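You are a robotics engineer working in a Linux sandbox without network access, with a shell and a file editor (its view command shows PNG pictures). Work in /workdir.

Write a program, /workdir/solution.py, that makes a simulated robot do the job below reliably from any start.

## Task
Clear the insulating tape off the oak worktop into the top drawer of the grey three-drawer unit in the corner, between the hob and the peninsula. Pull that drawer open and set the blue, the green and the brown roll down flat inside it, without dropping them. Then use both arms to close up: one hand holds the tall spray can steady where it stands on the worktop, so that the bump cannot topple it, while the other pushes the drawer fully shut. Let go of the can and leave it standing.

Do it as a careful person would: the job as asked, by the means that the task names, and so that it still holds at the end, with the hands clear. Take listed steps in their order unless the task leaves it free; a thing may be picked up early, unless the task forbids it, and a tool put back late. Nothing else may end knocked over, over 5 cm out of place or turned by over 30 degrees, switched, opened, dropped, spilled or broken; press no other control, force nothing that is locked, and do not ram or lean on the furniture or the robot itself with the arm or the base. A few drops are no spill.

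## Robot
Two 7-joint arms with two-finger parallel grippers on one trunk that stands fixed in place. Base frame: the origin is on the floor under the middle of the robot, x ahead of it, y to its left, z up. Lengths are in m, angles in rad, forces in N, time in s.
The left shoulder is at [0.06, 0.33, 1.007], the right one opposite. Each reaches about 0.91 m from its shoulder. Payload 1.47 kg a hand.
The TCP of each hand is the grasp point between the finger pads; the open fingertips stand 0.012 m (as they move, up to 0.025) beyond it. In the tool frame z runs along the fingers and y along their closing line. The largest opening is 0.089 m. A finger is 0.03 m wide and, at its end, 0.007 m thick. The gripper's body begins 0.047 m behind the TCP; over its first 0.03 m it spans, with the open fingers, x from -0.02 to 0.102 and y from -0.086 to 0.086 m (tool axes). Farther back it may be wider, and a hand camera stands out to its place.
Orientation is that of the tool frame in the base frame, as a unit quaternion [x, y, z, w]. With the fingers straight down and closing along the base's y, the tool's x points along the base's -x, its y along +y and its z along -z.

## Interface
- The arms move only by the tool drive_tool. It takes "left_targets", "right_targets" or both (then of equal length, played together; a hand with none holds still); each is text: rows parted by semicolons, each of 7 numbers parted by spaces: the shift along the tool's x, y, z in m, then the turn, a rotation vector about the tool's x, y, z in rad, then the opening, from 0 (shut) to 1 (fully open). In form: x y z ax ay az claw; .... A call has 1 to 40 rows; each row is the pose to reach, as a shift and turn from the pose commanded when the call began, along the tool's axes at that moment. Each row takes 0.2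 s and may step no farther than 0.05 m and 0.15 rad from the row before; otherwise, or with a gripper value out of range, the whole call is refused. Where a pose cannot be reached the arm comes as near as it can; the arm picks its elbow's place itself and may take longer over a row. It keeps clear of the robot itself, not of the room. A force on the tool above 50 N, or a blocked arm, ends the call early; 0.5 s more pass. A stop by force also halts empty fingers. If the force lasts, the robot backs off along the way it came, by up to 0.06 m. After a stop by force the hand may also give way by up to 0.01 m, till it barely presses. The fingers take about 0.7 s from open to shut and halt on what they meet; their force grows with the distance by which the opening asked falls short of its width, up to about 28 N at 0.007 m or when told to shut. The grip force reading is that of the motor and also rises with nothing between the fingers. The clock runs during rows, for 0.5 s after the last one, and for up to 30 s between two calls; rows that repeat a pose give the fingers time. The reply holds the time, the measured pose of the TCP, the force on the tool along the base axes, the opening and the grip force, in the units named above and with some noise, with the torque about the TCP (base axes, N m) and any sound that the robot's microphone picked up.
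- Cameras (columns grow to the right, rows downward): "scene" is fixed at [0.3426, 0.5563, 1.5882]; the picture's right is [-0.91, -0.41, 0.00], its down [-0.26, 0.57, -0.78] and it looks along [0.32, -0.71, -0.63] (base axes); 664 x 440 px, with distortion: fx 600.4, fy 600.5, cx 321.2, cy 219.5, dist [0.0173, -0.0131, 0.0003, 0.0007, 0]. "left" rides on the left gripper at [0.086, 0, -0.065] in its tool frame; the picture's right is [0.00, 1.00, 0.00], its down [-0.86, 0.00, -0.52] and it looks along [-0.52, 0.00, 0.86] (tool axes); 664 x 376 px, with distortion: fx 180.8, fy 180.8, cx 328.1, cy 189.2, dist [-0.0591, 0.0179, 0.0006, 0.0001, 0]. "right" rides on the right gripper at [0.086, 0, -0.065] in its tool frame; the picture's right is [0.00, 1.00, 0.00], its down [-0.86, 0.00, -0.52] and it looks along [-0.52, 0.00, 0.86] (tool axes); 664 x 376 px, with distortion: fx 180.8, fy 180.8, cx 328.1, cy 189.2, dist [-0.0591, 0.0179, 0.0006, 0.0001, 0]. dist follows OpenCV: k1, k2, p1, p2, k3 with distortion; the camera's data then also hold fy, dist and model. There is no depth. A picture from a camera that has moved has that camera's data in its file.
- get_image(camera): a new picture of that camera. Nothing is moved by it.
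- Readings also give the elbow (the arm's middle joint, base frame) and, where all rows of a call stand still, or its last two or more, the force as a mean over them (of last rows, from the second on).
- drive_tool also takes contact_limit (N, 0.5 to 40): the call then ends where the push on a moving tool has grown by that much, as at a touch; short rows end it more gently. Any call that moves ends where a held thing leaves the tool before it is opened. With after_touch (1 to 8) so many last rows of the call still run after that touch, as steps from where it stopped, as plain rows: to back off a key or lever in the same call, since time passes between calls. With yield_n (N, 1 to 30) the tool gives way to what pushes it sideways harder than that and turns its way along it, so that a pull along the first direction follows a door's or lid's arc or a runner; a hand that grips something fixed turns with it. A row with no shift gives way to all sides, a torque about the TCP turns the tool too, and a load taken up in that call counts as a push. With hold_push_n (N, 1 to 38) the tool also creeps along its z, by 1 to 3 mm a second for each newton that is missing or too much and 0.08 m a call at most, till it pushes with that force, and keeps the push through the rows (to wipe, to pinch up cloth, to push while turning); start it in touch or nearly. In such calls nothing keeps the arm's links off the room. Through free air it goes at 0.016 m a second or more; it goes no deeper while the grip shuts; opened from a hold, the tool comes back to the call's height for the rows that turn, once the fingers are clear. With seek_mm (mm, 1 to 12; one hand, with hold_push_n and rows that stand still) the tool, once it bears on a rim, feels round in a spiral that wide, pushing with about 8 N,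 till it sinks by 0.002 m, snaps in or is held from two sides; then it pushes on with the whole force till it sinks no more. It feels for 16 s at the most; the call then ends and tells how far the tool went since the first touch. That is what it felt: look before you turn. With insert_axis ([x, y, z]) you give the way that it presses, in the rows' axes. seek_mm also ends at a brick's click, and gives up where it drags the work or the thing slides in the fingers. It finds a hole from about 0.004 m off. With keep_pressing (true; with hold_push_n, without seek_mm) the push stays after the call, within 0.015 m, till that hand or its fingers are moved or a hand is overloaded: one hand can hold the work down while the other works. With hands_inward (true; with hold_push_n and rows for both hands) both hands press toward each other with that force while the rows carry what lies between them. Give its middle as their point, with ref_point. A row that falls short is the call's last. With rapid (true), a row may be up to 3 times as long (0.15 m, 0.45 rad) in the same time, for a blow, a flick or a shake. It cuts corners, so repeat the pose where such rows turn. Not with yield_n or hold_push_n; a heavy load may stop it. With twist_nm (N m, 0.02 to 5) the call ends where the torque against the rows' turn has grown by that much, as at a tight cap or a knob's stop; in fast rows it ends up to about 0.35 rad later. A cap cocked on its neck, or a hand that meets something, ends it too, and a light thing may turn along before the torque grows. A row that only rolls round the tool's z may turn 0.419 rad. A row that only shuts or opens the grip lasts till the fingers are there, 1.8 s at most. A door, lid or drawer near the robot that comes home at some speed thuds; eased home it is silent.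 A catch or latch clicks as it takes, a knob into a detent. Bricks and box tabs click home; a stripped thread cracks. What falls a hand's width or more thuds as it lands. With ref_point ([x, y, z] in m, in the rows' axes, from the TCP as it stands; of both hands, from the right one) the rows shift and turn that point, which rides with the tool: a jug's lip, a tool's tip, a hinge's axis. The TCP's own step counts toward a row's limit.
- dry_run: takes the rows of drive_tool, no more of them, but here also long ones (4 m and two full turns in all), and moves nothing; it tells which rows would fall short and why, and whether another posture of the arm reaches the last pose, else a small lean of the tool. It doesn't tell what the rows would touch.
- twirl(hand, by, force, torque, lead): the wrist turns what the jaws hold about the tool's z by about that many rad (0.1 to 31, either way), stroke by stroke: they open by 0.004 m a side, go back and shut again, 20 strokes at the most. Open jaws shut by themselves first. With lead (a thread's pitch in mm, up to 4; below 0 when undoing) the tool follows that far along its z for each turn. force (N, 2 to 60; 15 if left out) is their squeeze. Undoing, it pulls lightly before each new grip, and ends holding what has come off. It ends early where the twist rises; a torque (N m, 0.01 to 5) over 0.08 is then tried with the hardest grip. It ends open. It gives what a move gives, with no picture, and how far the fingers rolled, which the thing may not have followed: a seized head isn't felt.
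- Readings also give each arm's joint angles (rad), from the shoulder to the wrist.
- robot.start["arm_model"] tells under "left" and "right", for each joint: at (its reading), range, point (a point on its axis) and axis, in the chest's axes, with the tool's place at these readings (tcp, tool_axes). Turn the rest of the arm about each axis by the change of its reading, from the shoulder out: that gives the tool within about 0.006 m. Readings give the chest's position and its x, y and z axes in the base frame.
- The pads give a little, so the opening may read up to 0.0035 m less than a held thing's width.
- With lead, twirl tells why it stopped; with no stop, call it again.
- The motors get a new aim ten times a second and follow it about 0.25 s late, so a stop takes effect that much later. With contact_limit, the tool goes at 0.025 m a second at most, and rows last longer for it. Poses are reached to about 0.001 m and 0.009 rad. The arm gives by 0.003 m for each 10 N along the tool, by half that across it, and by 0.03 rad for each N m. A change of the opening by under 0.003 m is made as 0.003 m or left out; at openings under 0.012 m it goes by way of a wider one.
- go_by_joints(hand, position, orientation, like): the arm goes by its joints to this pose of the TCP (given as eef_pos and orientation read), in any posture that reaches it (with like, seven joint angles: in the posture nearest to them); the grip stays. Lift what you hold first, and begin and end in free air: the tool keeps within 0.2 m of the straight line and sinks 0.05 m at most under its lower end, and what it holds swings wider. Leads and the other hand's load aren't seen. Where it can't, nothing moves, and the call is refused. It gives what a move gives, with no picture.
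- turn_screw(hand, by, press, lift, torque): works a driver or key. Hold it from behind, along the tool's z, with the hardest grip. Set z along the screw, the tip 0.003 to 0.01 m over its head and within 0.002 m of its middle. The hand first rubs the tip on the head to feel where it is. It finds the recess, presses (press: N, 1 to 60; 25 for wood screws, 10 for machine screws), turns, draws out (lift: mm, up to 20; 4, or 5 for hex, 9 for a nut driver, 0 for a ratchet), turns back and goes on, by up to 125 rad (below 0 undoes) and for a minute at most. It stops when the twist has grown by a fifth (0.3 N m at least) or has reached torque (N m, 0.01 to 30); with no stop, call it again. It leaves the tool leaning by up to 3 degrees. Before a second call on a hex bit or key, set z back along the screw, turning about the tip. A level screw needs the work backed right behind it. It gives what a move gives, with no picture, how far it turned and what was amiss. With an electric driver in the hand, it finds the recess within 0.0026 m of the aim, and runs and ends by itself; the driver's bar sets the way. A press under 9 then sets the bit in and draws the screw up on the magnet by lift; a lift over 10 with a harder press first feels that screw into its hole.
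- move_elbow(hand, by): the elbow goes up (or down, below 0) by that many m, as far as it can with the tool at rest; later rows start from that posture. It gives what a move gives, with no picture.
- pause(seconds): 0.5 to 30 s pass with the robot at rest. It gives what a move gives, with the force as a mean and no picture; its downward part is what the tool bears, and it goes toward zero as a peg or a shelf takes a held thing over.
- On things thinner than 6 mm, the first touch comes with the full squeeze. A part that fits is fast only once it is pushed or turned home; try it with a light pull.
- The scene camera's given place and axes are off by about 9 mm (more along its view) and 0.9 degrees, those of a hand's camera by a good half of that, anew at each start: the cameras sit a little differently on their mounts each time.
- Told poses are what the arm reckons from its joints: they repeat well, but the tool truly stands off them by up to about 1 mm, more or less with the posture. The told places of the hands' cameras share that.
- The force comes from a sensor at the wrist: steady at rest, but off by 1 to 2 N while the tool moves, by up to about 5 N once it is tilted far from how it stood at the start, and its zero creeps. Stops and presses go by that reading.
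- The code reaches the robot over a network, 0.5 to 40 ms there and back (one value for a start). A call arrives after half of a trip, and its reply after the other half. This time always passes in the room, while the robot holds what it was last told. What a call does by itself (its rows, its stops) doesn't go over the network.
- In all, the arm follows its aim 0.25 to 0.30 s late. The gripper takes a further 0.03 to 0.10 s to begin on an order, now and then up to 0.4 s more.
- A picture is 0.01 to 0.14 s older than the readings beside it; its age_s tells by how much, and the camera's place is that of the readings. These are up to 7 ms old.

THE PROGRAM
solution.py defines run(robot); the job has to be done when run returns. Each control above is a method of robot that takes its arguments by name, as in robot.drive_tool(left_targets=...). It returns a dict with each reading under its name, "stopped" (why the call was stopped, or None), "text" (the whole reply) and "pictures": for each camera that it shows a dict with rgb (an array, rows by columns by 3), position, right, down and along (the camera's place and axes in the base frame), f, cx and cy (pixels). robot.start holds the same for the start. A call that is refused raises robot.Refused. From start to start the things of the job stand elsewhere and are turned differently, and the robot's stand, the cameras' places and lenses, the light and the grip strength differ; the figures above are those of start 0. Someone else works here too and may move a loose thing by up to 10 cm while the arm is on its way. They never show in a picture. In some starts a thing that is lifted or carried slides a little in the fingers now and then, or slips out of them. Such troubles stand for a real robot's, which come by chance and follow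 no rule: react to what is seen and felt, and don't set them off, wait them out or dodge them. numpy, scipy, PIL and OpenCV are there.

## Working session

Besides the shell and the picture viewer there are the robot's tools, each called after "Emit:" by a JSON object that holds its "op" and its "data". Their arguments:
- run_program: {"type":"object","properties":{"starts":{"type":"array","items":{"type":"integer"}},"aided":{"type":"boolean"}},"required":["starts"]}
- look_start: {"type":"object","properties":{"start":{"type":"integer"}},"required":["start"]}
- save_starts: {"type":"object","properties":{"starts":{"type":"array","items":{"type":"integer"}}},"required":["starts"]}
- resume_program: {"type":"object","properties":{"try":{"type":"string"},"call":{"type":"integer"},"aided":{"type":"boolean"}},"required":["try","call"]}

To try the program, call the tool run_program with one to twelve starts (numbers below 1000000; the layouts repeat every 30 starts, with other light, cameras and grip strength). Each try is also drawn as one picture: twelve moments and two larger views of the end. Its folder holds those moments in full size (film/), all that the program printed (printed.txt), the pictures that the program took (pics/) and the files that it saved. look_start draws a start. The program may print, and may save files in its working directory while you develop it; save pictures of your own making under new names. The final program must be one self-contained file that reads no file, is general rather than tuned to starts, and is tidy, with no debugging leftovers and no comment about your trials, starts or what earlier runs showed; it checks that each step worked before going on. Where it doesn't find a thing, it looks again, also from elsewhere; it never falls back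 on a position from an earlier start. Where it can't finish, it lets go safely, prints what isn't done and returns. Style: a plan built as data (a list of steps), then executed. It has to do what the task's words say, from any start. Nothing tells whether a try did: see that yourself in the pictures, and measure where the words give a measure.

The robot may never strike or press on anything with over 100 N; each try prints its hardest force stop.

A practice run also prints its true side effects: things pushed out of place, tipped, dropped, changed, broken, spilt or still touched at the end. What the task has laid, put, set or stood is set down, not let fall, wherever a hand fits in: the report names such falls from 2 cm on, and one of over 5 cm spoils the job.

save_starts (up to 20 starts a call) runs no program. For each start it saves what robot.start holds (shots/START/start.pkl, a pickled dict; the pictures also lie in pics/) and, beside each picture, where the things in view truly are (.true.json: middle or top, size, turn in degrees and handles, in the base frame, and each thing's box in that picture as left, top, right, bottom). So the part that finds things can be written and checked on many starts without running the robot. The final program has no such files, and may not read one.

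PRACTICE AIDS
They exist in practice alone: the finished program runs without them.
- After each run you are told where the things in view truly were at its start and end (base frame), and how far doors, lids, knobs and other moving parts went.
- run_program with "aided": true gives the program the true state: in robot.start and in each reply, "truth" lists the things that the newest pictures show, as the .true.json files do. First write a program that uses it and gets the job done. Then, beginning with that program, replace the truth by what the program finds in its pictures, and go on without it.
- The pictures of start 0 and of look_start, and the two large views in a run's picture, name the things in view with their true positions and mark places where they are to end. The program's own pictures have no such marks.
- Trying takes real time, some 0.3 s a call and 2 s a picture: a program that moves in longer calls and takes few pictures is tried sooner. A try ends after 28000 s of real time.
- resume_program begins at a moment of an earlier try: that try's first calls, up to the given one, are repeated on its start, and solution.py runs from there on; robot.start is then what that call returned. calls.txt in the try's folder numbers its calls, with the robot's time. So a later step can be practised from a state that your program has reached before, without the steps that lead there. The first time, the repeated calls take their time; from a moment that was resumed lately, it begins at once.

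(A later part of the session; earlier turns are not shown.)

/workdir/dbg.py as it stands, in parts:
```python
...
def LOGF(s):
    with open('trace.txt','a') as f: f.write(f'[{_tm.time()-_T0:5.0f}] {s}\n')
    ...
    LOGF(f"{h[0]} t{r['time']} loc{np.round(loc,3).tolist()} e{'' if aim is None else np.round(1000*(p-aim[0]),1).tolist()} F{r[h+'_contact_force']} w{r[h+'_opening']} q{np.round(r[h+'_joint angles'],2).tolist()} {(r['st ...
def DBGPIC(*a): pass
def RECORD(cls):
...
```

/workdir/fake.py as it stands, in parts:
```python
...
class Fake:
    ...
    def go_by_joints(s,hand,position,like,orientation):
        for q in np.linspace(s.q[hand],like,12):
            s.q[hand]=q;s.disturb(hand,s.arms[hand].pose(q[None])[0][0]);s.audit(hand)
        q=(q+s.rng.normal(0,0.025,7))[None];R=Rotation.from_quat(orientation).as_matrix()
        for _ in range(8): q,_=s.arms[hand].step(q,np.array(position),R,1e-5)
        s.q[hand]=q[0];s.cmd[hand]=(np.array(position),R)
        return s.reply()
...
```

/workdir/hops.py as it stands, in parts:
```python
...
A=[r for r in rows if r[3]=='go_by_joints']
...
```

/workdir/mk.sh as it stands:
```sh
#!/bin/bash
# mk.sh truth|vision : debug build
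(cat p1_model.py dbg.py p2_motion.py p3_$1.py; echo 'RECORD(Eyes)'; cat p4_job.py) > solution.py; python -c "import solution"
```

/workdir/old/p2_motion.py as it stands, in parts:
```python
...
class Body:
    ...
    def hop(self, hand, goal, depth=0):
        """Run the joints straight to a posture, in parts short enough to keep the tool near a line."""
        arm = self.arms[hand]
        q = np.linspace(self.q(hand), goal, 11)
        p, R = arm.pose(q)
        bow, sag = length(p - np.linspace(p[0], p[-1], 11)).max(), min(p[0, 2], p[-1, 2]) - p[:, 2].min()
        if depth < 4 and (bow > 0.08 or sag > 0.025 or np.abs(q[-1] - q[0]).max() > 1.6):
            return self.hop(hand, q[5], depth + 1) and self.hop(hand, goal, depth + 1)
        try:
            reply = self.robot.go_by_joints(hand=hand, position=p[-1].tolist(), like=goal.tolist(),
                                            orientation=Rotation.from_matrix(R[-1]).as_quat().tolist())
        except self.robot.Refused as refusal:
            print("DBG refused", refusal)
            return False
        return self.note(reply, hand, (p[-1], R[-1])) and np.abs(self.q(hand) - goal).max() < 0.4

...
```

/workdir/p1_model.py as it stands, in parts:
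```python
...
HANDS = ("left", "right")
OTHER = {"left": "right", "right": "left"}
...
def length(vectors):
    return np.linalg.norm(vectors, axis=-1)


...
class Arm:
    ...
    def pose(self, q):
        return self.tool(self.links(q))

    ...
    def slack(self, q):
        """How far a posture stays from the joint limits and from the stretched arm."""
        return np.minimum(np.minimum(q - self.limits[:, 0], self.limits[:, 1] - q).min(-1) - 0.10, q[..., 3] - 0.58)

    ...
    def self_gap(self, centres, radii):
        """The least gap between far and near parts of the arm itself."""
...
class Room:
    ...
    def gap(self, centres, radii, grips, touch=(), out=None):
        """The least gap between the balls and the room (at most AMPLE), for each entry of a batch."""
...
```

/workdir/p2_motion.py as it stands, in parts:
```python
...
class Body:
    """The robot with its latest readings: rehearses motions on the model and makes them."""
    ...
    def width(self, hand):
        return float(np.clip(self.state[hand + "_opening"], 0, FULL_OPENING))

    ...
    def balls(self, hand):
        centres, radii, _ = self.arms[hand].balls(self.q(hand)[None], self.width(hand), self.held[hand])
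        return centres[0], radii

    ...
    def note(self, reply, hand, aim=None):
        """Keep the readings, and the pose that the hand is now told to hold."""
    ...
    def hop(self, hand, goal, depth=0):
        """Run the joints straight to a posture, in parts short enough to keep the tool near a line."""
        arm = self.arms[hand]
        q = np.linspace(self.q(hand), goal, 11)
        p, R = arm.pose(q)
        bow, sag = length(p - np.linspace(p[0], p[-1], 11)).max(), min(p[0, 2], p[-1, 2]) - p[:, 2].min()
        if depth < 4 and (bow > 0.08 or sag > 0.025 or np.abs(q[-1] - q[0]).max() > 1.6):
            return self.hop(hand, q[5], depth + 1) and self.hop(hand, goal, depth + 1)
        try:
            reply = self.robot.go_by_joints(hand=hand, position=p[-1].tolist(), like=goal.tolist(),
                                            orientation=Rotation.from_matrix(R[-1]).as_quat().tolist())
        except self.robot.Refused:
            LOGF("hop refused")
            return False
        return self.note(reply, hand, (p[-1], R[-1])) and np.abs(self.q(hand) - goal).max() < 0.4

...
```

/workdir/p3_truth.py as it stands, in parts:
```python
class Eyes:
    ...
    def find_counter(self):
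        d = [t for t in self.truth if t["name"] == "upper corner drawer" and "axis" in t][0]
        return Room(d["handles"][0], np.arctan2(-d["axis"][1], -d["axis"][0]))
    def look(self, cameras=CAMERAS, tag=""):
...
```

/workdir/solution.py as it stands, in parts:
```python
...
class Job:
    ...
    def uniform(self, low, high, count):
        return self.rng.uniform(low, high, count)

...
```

```bash
cd /workdir; sed -i '/^import matplotlib/,$d' hops.py; cat >> hops.py <<'EOF'
X=np.array([[1,np.abs(r[6]-r[5]).max(),r[7]] for r in A]);y=np.array([r[2] for r in A])
for x,yy in sorted(zip(X.tolist(),y),key=lambda a:a[0][1])[::8]: print(np.round(x[1:],2),round(yy,1))
pred=np.maximum(X[:,1]/1.0,X[:,2]/0.3)
c=np.linalg.lstsq(np.c_[X,pred],y,rcond=None)[0];res=y-np.c_[X,pred]@c;print(c,res.std())
for k in np.argsort(-res)[:14]: r=A[k];print(r[0],r[1],r[4],round(r[2],1),'res',round(res[k],2),np.round(X[k,1:],2),r[5],r[6],r[8])
EOF
python hops.py
```

```text
365 246
[0.1  0.04] 0.8
[0.4  0.06] 1.2
[0.45 0.38] 2.0
[0.49 0.09] 1.2
[0.57 0.15] 1.3
[0.59 0.35] 2.1
[0.62 0.17] 1.5
[0.66 0.21] 1.6
[0.71 0.23] 1.5
[0.73 0.34] 1.6
[0.76 0.17] 1.6
[0.8  0.13] 1.6
[0.81 0.1 ] 1.7
[0.83 0.42] 2.5
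[0.85 0.43] 1.7
[0.87 0.51] 1.9
[0.87 0.07] 1.9
[0.9  0.12] 1.8
[0.95 0.06] 1.9
[0.98 0.48] 2.0
[1.   0.45] 2.0
[1.03 0.41] 2.7
[1.05 0.42] 2.0
[1.08 0.2 ] 2.0
[1.12 0.14] 2.0
[1.15 0.24] 2.0
[1.18 0.08] 2.0
[1.2  0.29] 2.1
[1.32 0.41] 2.3
[1.4  0.29] 2.3
[1.51 0.35] 2.4
[ 0.35763182 -0.42769868  1.41270129  1.75788394] 2.0670024196747305
010_start52 88.5 l 30.1 res 26.89 [0.78 0.44] [-0.06 -0.61 -0.86  1.83  0.97  1.95 -1.67] [ 0.16  0.14 -0.45  1.42  0.85  1.17 -1.23] False
010_start35 74.6 l 15.9 res 13.06 [0.9  0.39] [-0.06 -0.64 -0.84  1.84  0.93  1.9  -1.64] [-0.09  0.13  0.02  1.4   0.09  1.43 -0.74] False
010_start40 72.8 l 11.6 res 8.26 [0.82 0.46] [-0.06 -0.61 -0.86  1.84  0.97  1.94 -1.67] [ 0.22  0.21 -0.36  1.33  0.49  1.28 -1.11] False
010_start35 124.6 r 5.4 res 2.62 [0.99 0.39] [ 0.12 -0.78 -0.81  1.81  0.5   1.71 -1.42] [-0.09  0.21 -0.15  1.32 -0.05  1.23 -1.02] False
010_start53 104.3 r 4.7 res 2.24 [0.75 0.33] [ 0.07 -0.77 -0.78  1.82  0.55  1.73 -1.12] [ 0.19 -0.02 -0.33  1.36  0.21  1.42 -0.48] False
010_start40 122.4 r 4.1 res 1.8 [0.96 0.32] [-0.11 -0.78 -0.83  2.14  0.61  1.6  -1.9 ] [ 0.12  0.   -0.5   1.56  0.38  1.18 -0.94] False
010_start52 156.7 r 3.7 res 1.14 [0.77 0.35] [-0.1  -0.67 -0.86  2.05  0.74  1.69 -1.87] [-0.02  0.1  -0.25  1.49  0.36  1.28 -1.26] False
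010_start54 222.1 l 2.0 res 0.82 [0.4  0.14] [-0.76 -0.95 -0.34  2.07  0.69  1.55 -1.18] [-0.36 -0.9  -0.59  2.26  0.5   1.3  -1.41] False
010_start36 208.5 r 2.5 res 0.8 [0.84 0.16] [ 0.12 -0.4  -0.52  2.16  0.14  1.73 -1.6 ] [ 0.38 -0.29 -0.22  2.31 -0.7   1.25 -1.18] False
010_start36 23.9 r 2.7 res 0.77 [1.03 0.14] [0.44 0.47 0.31 1.93 0.94 0.24 1.15] [ 0.52  0.92  0.64  1.88  0.78 -0.66  2.18] False
010_start47 140.8 r 2.4 res 0.75 [0.81 0.15] [-1.26  0.84  1.52  1.74 -0.99  0.85  0.42] [-0.46  0.92  1.03  0.93 -0.8   1.09  0.1 ] False
010_start46 16.8 r 3.5 res 0.61 [1.19 0.42] [ 0.55 -0.23 -1.57  1.48  1.19  2.37 -1.84] [ 0.75  0.19 -1.02  1.62  0.35  1.18 -2.05] False
010_start32 226.0 l 2.9 res 0.6 [1.16 0.28] [ 0.58  0.88 -1.5   0.96  0.13  2.07 -1.7 ] [ 0.52  0.43 -2.42  1.35  1.29  2.51 -2.08] False
010_start32 17.9 r 2.4 res 0.55 [0.72 0.25] [ 1.17  0.48 -0.5   1.78  0.09  0.39 -2.27] [ 1.29  0.94 -0.46  1.75 -0.27 -0.33 -2.47] False
```

```bash
cd /workdir; python - <<'EOF'
s=open('p2_motion.py').read()
s=s.replace('''        try:
            reply = self.robot.go_by_joints(''','''        LOGF(f"hop {hand} like {np.round(goal, 3).tolist()} bow {bow:.3f} sag {sag:.3f} self {arm.self_gap(*arm.balls(q, self.width(hand))[:2]).min():.3f}")
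        try:
            reply = self.robot.go_by_joints(''')
s=s.replace('''        except self.robot.Refused:
            LOGF("hop refused")''','''        except self.robot.Refused as refusal:
            LOGF(f"hop refused {refusal}")''')
open('p2_motion.py','w').write(s)
s=open('dbg.py').read()
s=s.replace("def DBGPIC","""    if r['stopped'] and 'limit at' in r['stopped']: LOGF('TEXT '+r['text'][:900])
def DBGPIC""")
open('dbg.py','w').write(s)
EOF
./mk.sh truth
```

```text
(no output)
```

Emit:
{"op": "run_program", "data": {"starts": [32], "aided": true}}

```text
start 32: the program ran to its end; ended at 244 s after 187 calls; force stops 0; side effects: none; picture: runs/011_start32/film.png
truly, at the start (base frame, m): upper corner drawer middle [0.687, 0.461, 0.756], slid to 0.0 (shut 0.0, open 0.42); blue insulating tape middle [0.573, 0.632, 0.919], turned -105.0 degrees; green insulating tape middle [0.646, 0.533, 0.92], turned -135.0 degrees; brown insulating tape middle [0.769, 0.446, 0.919], turned -171.0 degrees; spray can middle [0.474, 0.521, 0.999], turned -89.0 degrees; lid middle [0.474, 0.521, 1.083], turned -89.0 degrees
truly, at the end (base frame, m): upper corner drawer middle [0.687, 0.461, 0.756], slid to 0.0 (shut 0.0, open 0.42); spray can middle [0.475, 0.521, 0.999], turned -89.0 degrees; lid middle [0.475, 0.521, 1.083], turned -89.0 degrees
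truly, parts that move: upper corner drawer slides from 0 (shut) to 420 (open) mm: 0 at the start, 0 to 268.5 on the way, 0 at the end; medium corner drawer slides from 0 (shut) to 420 (open) mm: 0 at the start, 0 to 0 on the way, 0 at the end; narrow peninsula cupboard door turns from 0 (shut) to 88 (open) degrees: 0 at the start, 0 to 0 on the way, 0 at the end
Done.
```

```bash
cd /workdir; grep -A26 "== push the drawer" runs/011_start32/trace.txt | cut -c1-200; grep -A9 "== push the drawer" runs/010_start32/trace.txt | cut -c1-200;  diff <(cut -c8-150 runs/010_start32/trace.txt) <(grep -v "hop " runs/011_start32/trace.txt | cut -c8-150) | head -8
```

```text
[  435] == push the drawer shut
[  435]    eyes#44 forget (7,) -> None seen ['blue', 'brown', 'can', 'green'] out 0.269 can[0.109, 0.194] blue[-0.129, -0.135] green[-0.075, 0.079] brown[-0.067, -0.102]
[  435]    eyes#45 forget (8,) -> None seen ['blue', 'brown', 'can', 'green'] out 0.269 can[0.109, 0.194] blue[-0.129, -0.135] green[-0.075, 0.079] brown[-0.067, -0.102]
[  435]    eyes#46 forget (9,) -> None seen ['blue', 'brown', 'can', 'green'] out 0.269 can[0.109, 0.194] blue[-0.129, -0.135] green[-0.075, 0.079] brown[-0.067, -0.102]
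[  435]    eyes#47 forget ('blue',) -> None seen ['blue', 'brown', 'can', 'green'] out 0.269 can[0.109, 0.194] green[-0.075, 0.079] brown[-0.067, -0.102]
[  435]    eyes#48 forget ('green',) -> None seen ['blue', 'brown', 'can', 'green'] out 0.269 can[0.109, 0.194] brown[-0.067, -0.102]
[  435]    eyes#49 forget ('brown',) -> None seen ['blue', 'brown', 'can', 'green'] out 0.269 can[0.109, 0.194]
[  444] r t199.6 loc[-0.697, -0.373, 1.32] e[-0.3, 0.1, 0.1] F[0.0, 0.4, 0.5] w0.0 q[0.24, -0.41, -1.14, 1.81, 1.11, 2.22, -1.82]  
[  444] hop right like [0.45, -0.299, -0.823, 2.026, 0.186, 2.002, -1.412] bow 0.039 sag 0.000 self 0.106
[  448] r t201.3 loc[-0.65, -0.325, 1.068] e[-0.1, -0.2, -0.9] F[0.3, 0.5, 0.8] w0.0 q[0.44, -0.3, -0.81, 2.03, 0.19, 2.0, -1.42]  
[  448] hop right like [0.656, -0.185, -0.5, 2.24, -0.735, 1.779, -1.005] bow 0.041 sag 0.006 self 0.111
[  453] r t203.2 loc[-0.668, -0.413, 1.013] e[-0.4, 0.0, 0.0] F[0.1, 0.4, 0.9] w0.0 q[0.61, -0.18, -0.46, 2.24, -0.73, 1.78, -1.0]  
[  453] hop right like [0.841, -0.066, -0.158, 2.453, -1.654, 1.555, -0.597] bow 0.052 sag 0.000 self 0.152
[  457] r t205.0 loc[-0.419, -0.399, 1.059] e[-0.3, -0.0, 0.2] F[-0.3, 0.5, 0.7] w0.0 q[0.81, -0.07, -0.12, 2.45, -1.65, 1.55, -0.6]  
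[  457] hop right like [1.068, 0.045, 0.145, 2.666, -2.578, 1.333, -0.189] bow 0.067 sag 0.000 self 0.134
[  463] r t207.6 loc[-0.277, -0.014, 0.976] e[0.7, -0.4, -0.0] F[-0.2, 0.6, 0.5] w0.0 q[1.01, 0.05, 0.2, 2.67, -2.58, 1.34, -0.19]  
[  463] hop right like [1.22, 0.303, 0.005, 2.598, -2.634, 1.171, -0.12] bow 0.006 sag 0.000 self 0.132
[  467] r t208.8 loc[-0.29, 0.011, 0.836] e[1.1, -0.6, -0.2] F[-0.4, 1.1, 0.3] w0.0 q[1.18, 0.3, 0.04, 2.6, -2.64, 1.18, -0.13]  
[  473] r t211.0 loc[-0.266, 0.013, 0.837] e[-1.0, 0.2, 0.2] F[-0.4, 0.6, 0.5] w0.0 q[1.16, 0.34, 0.03, 2.52, -2.66, 1.13, -0.14]  
[  491] r t215.5 loc[-0.028, 0.013, 0.836] e[-1.3, -0.1, -0.3] F[-4.2, -1.2, 0.9] w0.0 q[1.01, 0.86, -0.01, 1.56, -2.75, 0.68, -0.26]  
[  500] r t217.8 loc[0.003, 0.011, 0.838] e[-8.0, -8.9, 1.0] F[-0.7, 0.7, 0.4] w0.0 q[0.99, 0.95, -0.01, 1.38, -2.73, 0.6, -0.29] stopped in row 2 (right hand): the force on the tool changed by as muc
[  500] pushed 12 True -2.91383999880319e-05
[  503] r t219.0 loc[-0.057, 0.012, 0.837] e[-0.4, 0.3, -0.8] F[-0.1, 0.8, 0.5] w0.0 q[1.02, 0.78, -0.0, 1.71, -2.76, 0.75, -0.23]  
[  506]    eyes#50 see_drawer () -> None seen ['can'] out 0.000 can[0.11, 0.193]
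[  506] == let go of the can
[  508] l t220.3 loc[0.105, 0.188, 1.03] e[0.1, -0.2, -0.1] F[0.5, 1.8, -2.3] w0.0889 q[0.0, 0.08, 0.14, 2.22, -1.3, 1.62, -0.81]  
[  513] l t223.7 loc[0.017, 0.084, 1.045] e[0.4, -0.1, -0.1] F[0.7, 1.8, -2.6] w0.0889 q[0.19, 0.22, 0.28, 2.0, -1.12, 1.91, -0.79]  
[  524] == push the drawer shut
[  524]    eyes#42 forget (7,) -> None seen ['blue', 'brown', 'can', 'green'] out 0.269 can[0.109, 0.194] blue[-0.083, -0.105] green[-0.134, -0.151] brown[-0.066, 0.073]
[  524]    eyes#43 forget (8,) -> None seen ['blue', 'brown', 'can', 'green'] out 0.269 can[0.109, 0.194] blue[-0.083, -0.105] green[-0.134, -0.151] brown[-0.066, 0.073]
[  524]    eyes#44 forget (9,) -> None seen ['blue', 'brown', 'can', 'green'] out 0.269 can[0.109, 0.194] blue[-0.083, -0.105] green[-0.134, -0.151] brown[-0.066, 0.073]
[  524]    eyes#45 forget ('blue',) -> None seen ['blue', 'brown', 'can', 'green'] out 0.269 can[0.109, 0.194] green[-0.134, -0.151] brown[-0.066, 0.073]
[  524]    eyes#46 forget ('green',) -> None seen ['blue', 'brown', 'can', 'green'] out 0.269 can[0.109, 0.194] brown[-0.066, 0.073]
[  524]    eyes#47 forget ('brown',) -> None seen ['blue', 'brown', 'can', 'green'] out 0.269 can[0.109, 0.194]
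[  535] r t194.5 loc[-0.697, -0.372, 1.319] e[0.2, 0.5, -0.4] F[-0.4, 0.2, 0.4] w0.0 q[0.24, -0.42, -1.14, 1.82, 1.1, 2.22, -1.82]  
[  542] r t197.0 loc[-0.424, -0.516, 1.076] e[-0.0, 0.2, -0.4] F[-0.2, 0.6, 0.0] w0.0 q[0.54, -0.13, -0.78, 2.07, 0.85, 0.89, -1.1]  
[  548] r t199.2 loc[-0.257, -0.418, 1.03] e[0.3, 0.2, -0.3] F[0.1, 0.4, 0.4] w0.0 q[0.89, 0.15, -0.48, 2.32, 0.59, -0.45, -0.38]  
4,8c4,8
<  r t1.7 loc[-0.497, -0.253, 1.265] e[-0.2, -1.3, 0.1] F[0.2, 0.7, -0.1] w0.0889 q[0.66, -0.55, -0.42, 1.74, 0.27, 1.71, -1.71]  
<  r t3.3 loc[-0.73, -0.34, 1.291] e[0.1, -0.2, -0.7] F[0.0, 0.6, -0.1] w0.0889 q[-0.06, -0.54, -0.9, 1.86, 0.86, 2.17, -1.65]  
<  r t4.9 loc[-0.695, -0.406, 1.32] e[0.3, 0.2, -0.1] F[-0.2, 0.7, 0.2] w0.0889 q[0.69, -0.52, -1.33, 1.54, 0.84, 2.12, -1.89]  
<  l t6.8 loc[0.031, 0.191, 1.186] e[0.4, 0.1, 0.1] F[0.2, 0.7, -0.2] w0.0889 q[-0.85, -0.37, 0.43, 1.77, 0.02, 1.6, 1.63]  
<  l t8.6 loc[0.077, 0.12, 1.204] e[0.8, -0.2, -0.7] F[-0.4, 0.6, -0.6] w0.0889 q[-0.65, -0.2, 0.45, 1.63, -0.16, 1.46, 0.76]  
---
>  r t2.4 loc[-0.495, -0.252, 1.264] e[0.7, 1.0, -0.3] F[-0.3, 0.4, 0.2] w0.0889 q[0.67, -0.55, -0.42, 1.74, 0.27, 1.7, -1.72]  
```

```bash
cd /workdir; cat p1_model.py dbg.py p2_motion.py p3_truth.py > solution.py; cat >> solution.py <<'EOF'

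def run(robot):
    import pickle
    body=Body(robot); eyes=Eyes(robot,body); body.room=room=eyes.find_counter(); eyes.look(("scene",))
    rng=np.random.default_rng(int(abs(robot.start["left_eef_pos"][0])*1e4)); out=[]
    for k in range(170):
        hand=HANDS[(k//30)%2]; arm=body.arms[hand]; q0=body.q(hand)
        for _ in range(3000):
            goal=q0+rng.uniform(-1,1,7)*(0.7,0.6,0.8,0.6,1.3,1.3,1.5)*rng.uniform(0.3,1)
            if arm.slack(goal)<0.02 or abs(goal[0])>2.2 or abs(goal[2])>2.2 or abs(goal[4])>2.9 or abs(goal[6])>2.9 or not -0.9<goal[1]<1.3: continue
            q=np.linspace(q0,goal,15); p,R=arm.pose(q)
            if p[-1,0]<0.1 or p[-1,2]>1.45: continue
            bow,sag=length(p-np.linspace(p[0],p[-1],15)).max(),min(p[0,2],p[-1,2])-p[:,2].min()
            if bow>0.08 or sag>0.025: continue
            g=body.gap(hand,q,body.width(hand))
            if g.min()<0.02: continue
            c,r,gr=arm.balls(q,body.width(hand))
            if room.gap(c[:,5:],r[5:]+0.04,gr[5:]).min()<0.02: continue
            break
        else: continue
        t0=body.state["time"]
        try:
            reply=robot.go_by_joints(hand=hand,position=p[-1].tolist(),like=goal.tolist(),orientation=Rotation.from_matrix(R[-1]).as_quat().tolist())
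            body.note(reply,hand,(p[-1],R[-1])); text=reply["text"]
        except robot.Refused as e: text="REFUSED "+str(e)
        t1=body.state["time"]
        # a second reading gives the clock without the planning
        out.append(dict(hand=hand,q0=q0,goal=goal,got=body.q(hand),t0=t0,t1=t1,text=text,other=body.q(OTHER[hand]),bow=bow,sag=sag))
        pickle.dump((out,{k:v for k,v in robot.start.items() if k!='pictures'}),open('hops.pkl','wb'))
EOF
python -c "import solution"
```

```text
(no output)
```

Emit:
{"op": "run_program", "data": {"starts": [32,0], "aided": true}}

```text
start 32: the program ran to its end; ended at 251 s after 96 calls; force stops 0; side effects: none; picture: runs/012_start32/film.png
truly, at the start (base frame, m): upper corner drawer middle [0.687, 0.461, 0.756], slid to 0.0 (shut 0.0, open 0.42); blue insulating tape middle [0.573, 0.632, 0.919], turned -105.0 degrees; green insulating tape middle [0.646, 0.533, 0.92], turned -135.0 degrees; brown insulating tape middle [0.769, 0.446, 0.919], turned -171.0 degrees; spray can middle [0.474, 0.521, 0.999], turned -89.0 degrees; lid middle [0.474, 0.521, 1.083], turned -89.0 degrees
truly, at the end (base frame, m): upper corner drawer middle [0.687, 0.461, 0.756], slid to 0.0 (shut 0.0, open 0.42); blue insulating tape middle [0.573, 0.632, 0.919], turned -105.0 degrees; green insulating tape middle [0.646, 0.533, 0.92], turned -135.0 degrees; brown insulating tape middle [0.769, 0.446, 0.919], turned -171.0 degrees; spray can middle [0.474, 0.521, 0.999], turned -89.0 degrees; hob zone four key middle [0.159, 0.831, 0.915], slid to -0.0 (shut 0.0, open 0.002); lid middle [0.474, 0.521, 1.083], turned -89.0 degrees; hob zone three key middle [0.124, 0.866, 0.915], slid to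 -0.0 (shut 0.0, open 0.002); hob zone two key middle [0.088, 0.902, 0.915], slid to -0.0 (shut 0.0, open 0.002); hob zone one key middle [0.053, 0.937, 0.915], slid to -0.0 (shut 0.0, open 0.002)
truly, parts that move: upper corner drawer slides from 0 (shut) to 420 (open) mm: 0 at the start, 0 to 0 on the way, 0 at the end; hob zone one key slides from 0 (shut) to 2 (open) mm: -0 at the start, -0 to -0 on the way, -0 at the end; hob zone four key slides from 0 (shut) to 2 (open) mm: -0 at the start, -0 to -0 on the way, -0 at the end; hob zone three key slides from 0 (shut) to 2 (open) mm: -0 at the start, -0 to -0 on the way, -0 at the end; hob zone two key slides from 0 (shut) to 2 (open) mm: -0 at the start, -0 to -0 on the way, -0 at the end

start 0: the program ran to its end; ended at 260 s after 146 calls; force stops 0; side effects: none; picture: runs/012_start0/film.png
truly, at the start (base frame, m): upper corner drawer middle [0.761, -0.16, 0.756], slid to 0.0 (shut 0.0, open 0.42); blue insulating tape middle [0.799, 0.03, 0.919], turned -33.0 degrees; green insulating tape middle [0.804, -0.092, 0.919], turned -170.0 degrees; brown insulating tape middle [0.787, -0.201, 0.919], turned -166.0 degrees; spray can middle [0.734, 0.192, 0.999], turned -166.0 degrees; lid middle [0.734, 0.192, 1.083], turned -166.0 degrees
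truly, at the end (base frame, m): upper corner drawer middle [0.761, -0.16, 0.756], slid to 0.0 (shut 0.0, open 0.42); blue insulating tape middle [0.799, 0.03, 0.919], turned -33.0 degrees; green insulating tape middle [0.804, -0.092, 0.919], turned -170.0 degrees; brown insulating tape middle [0.787, -0.201, 0.919], turned -166.0 degrees; spray can middle [0.734, 0.192, 0.999], turned -166.0 degrees
truly, parts that move: upper corner drawer slides from 0 (shut) to 420 (open) mm: 0 at the start, 0 to 0 on the way, 0 at the end; hob zone four key slides from 0 (shut) to 2 (open) mm: -0 at the start, -0 to -0 on the way, -0 at the end; hob zone three key slides from 0 (shut) to 2 (open) mm: -0 at the start, -0 to -0 on the way, -0 at the end; hob zone two key slides from 0 (shut) to 2 (open) mm: -0 at the start, -0 to -0 on the way, -0 at the end; hob zone one key slides from 0 (shut) to 2 (open) mm: -0 at the start, -0 to -0 on the way, -0 at the end
```

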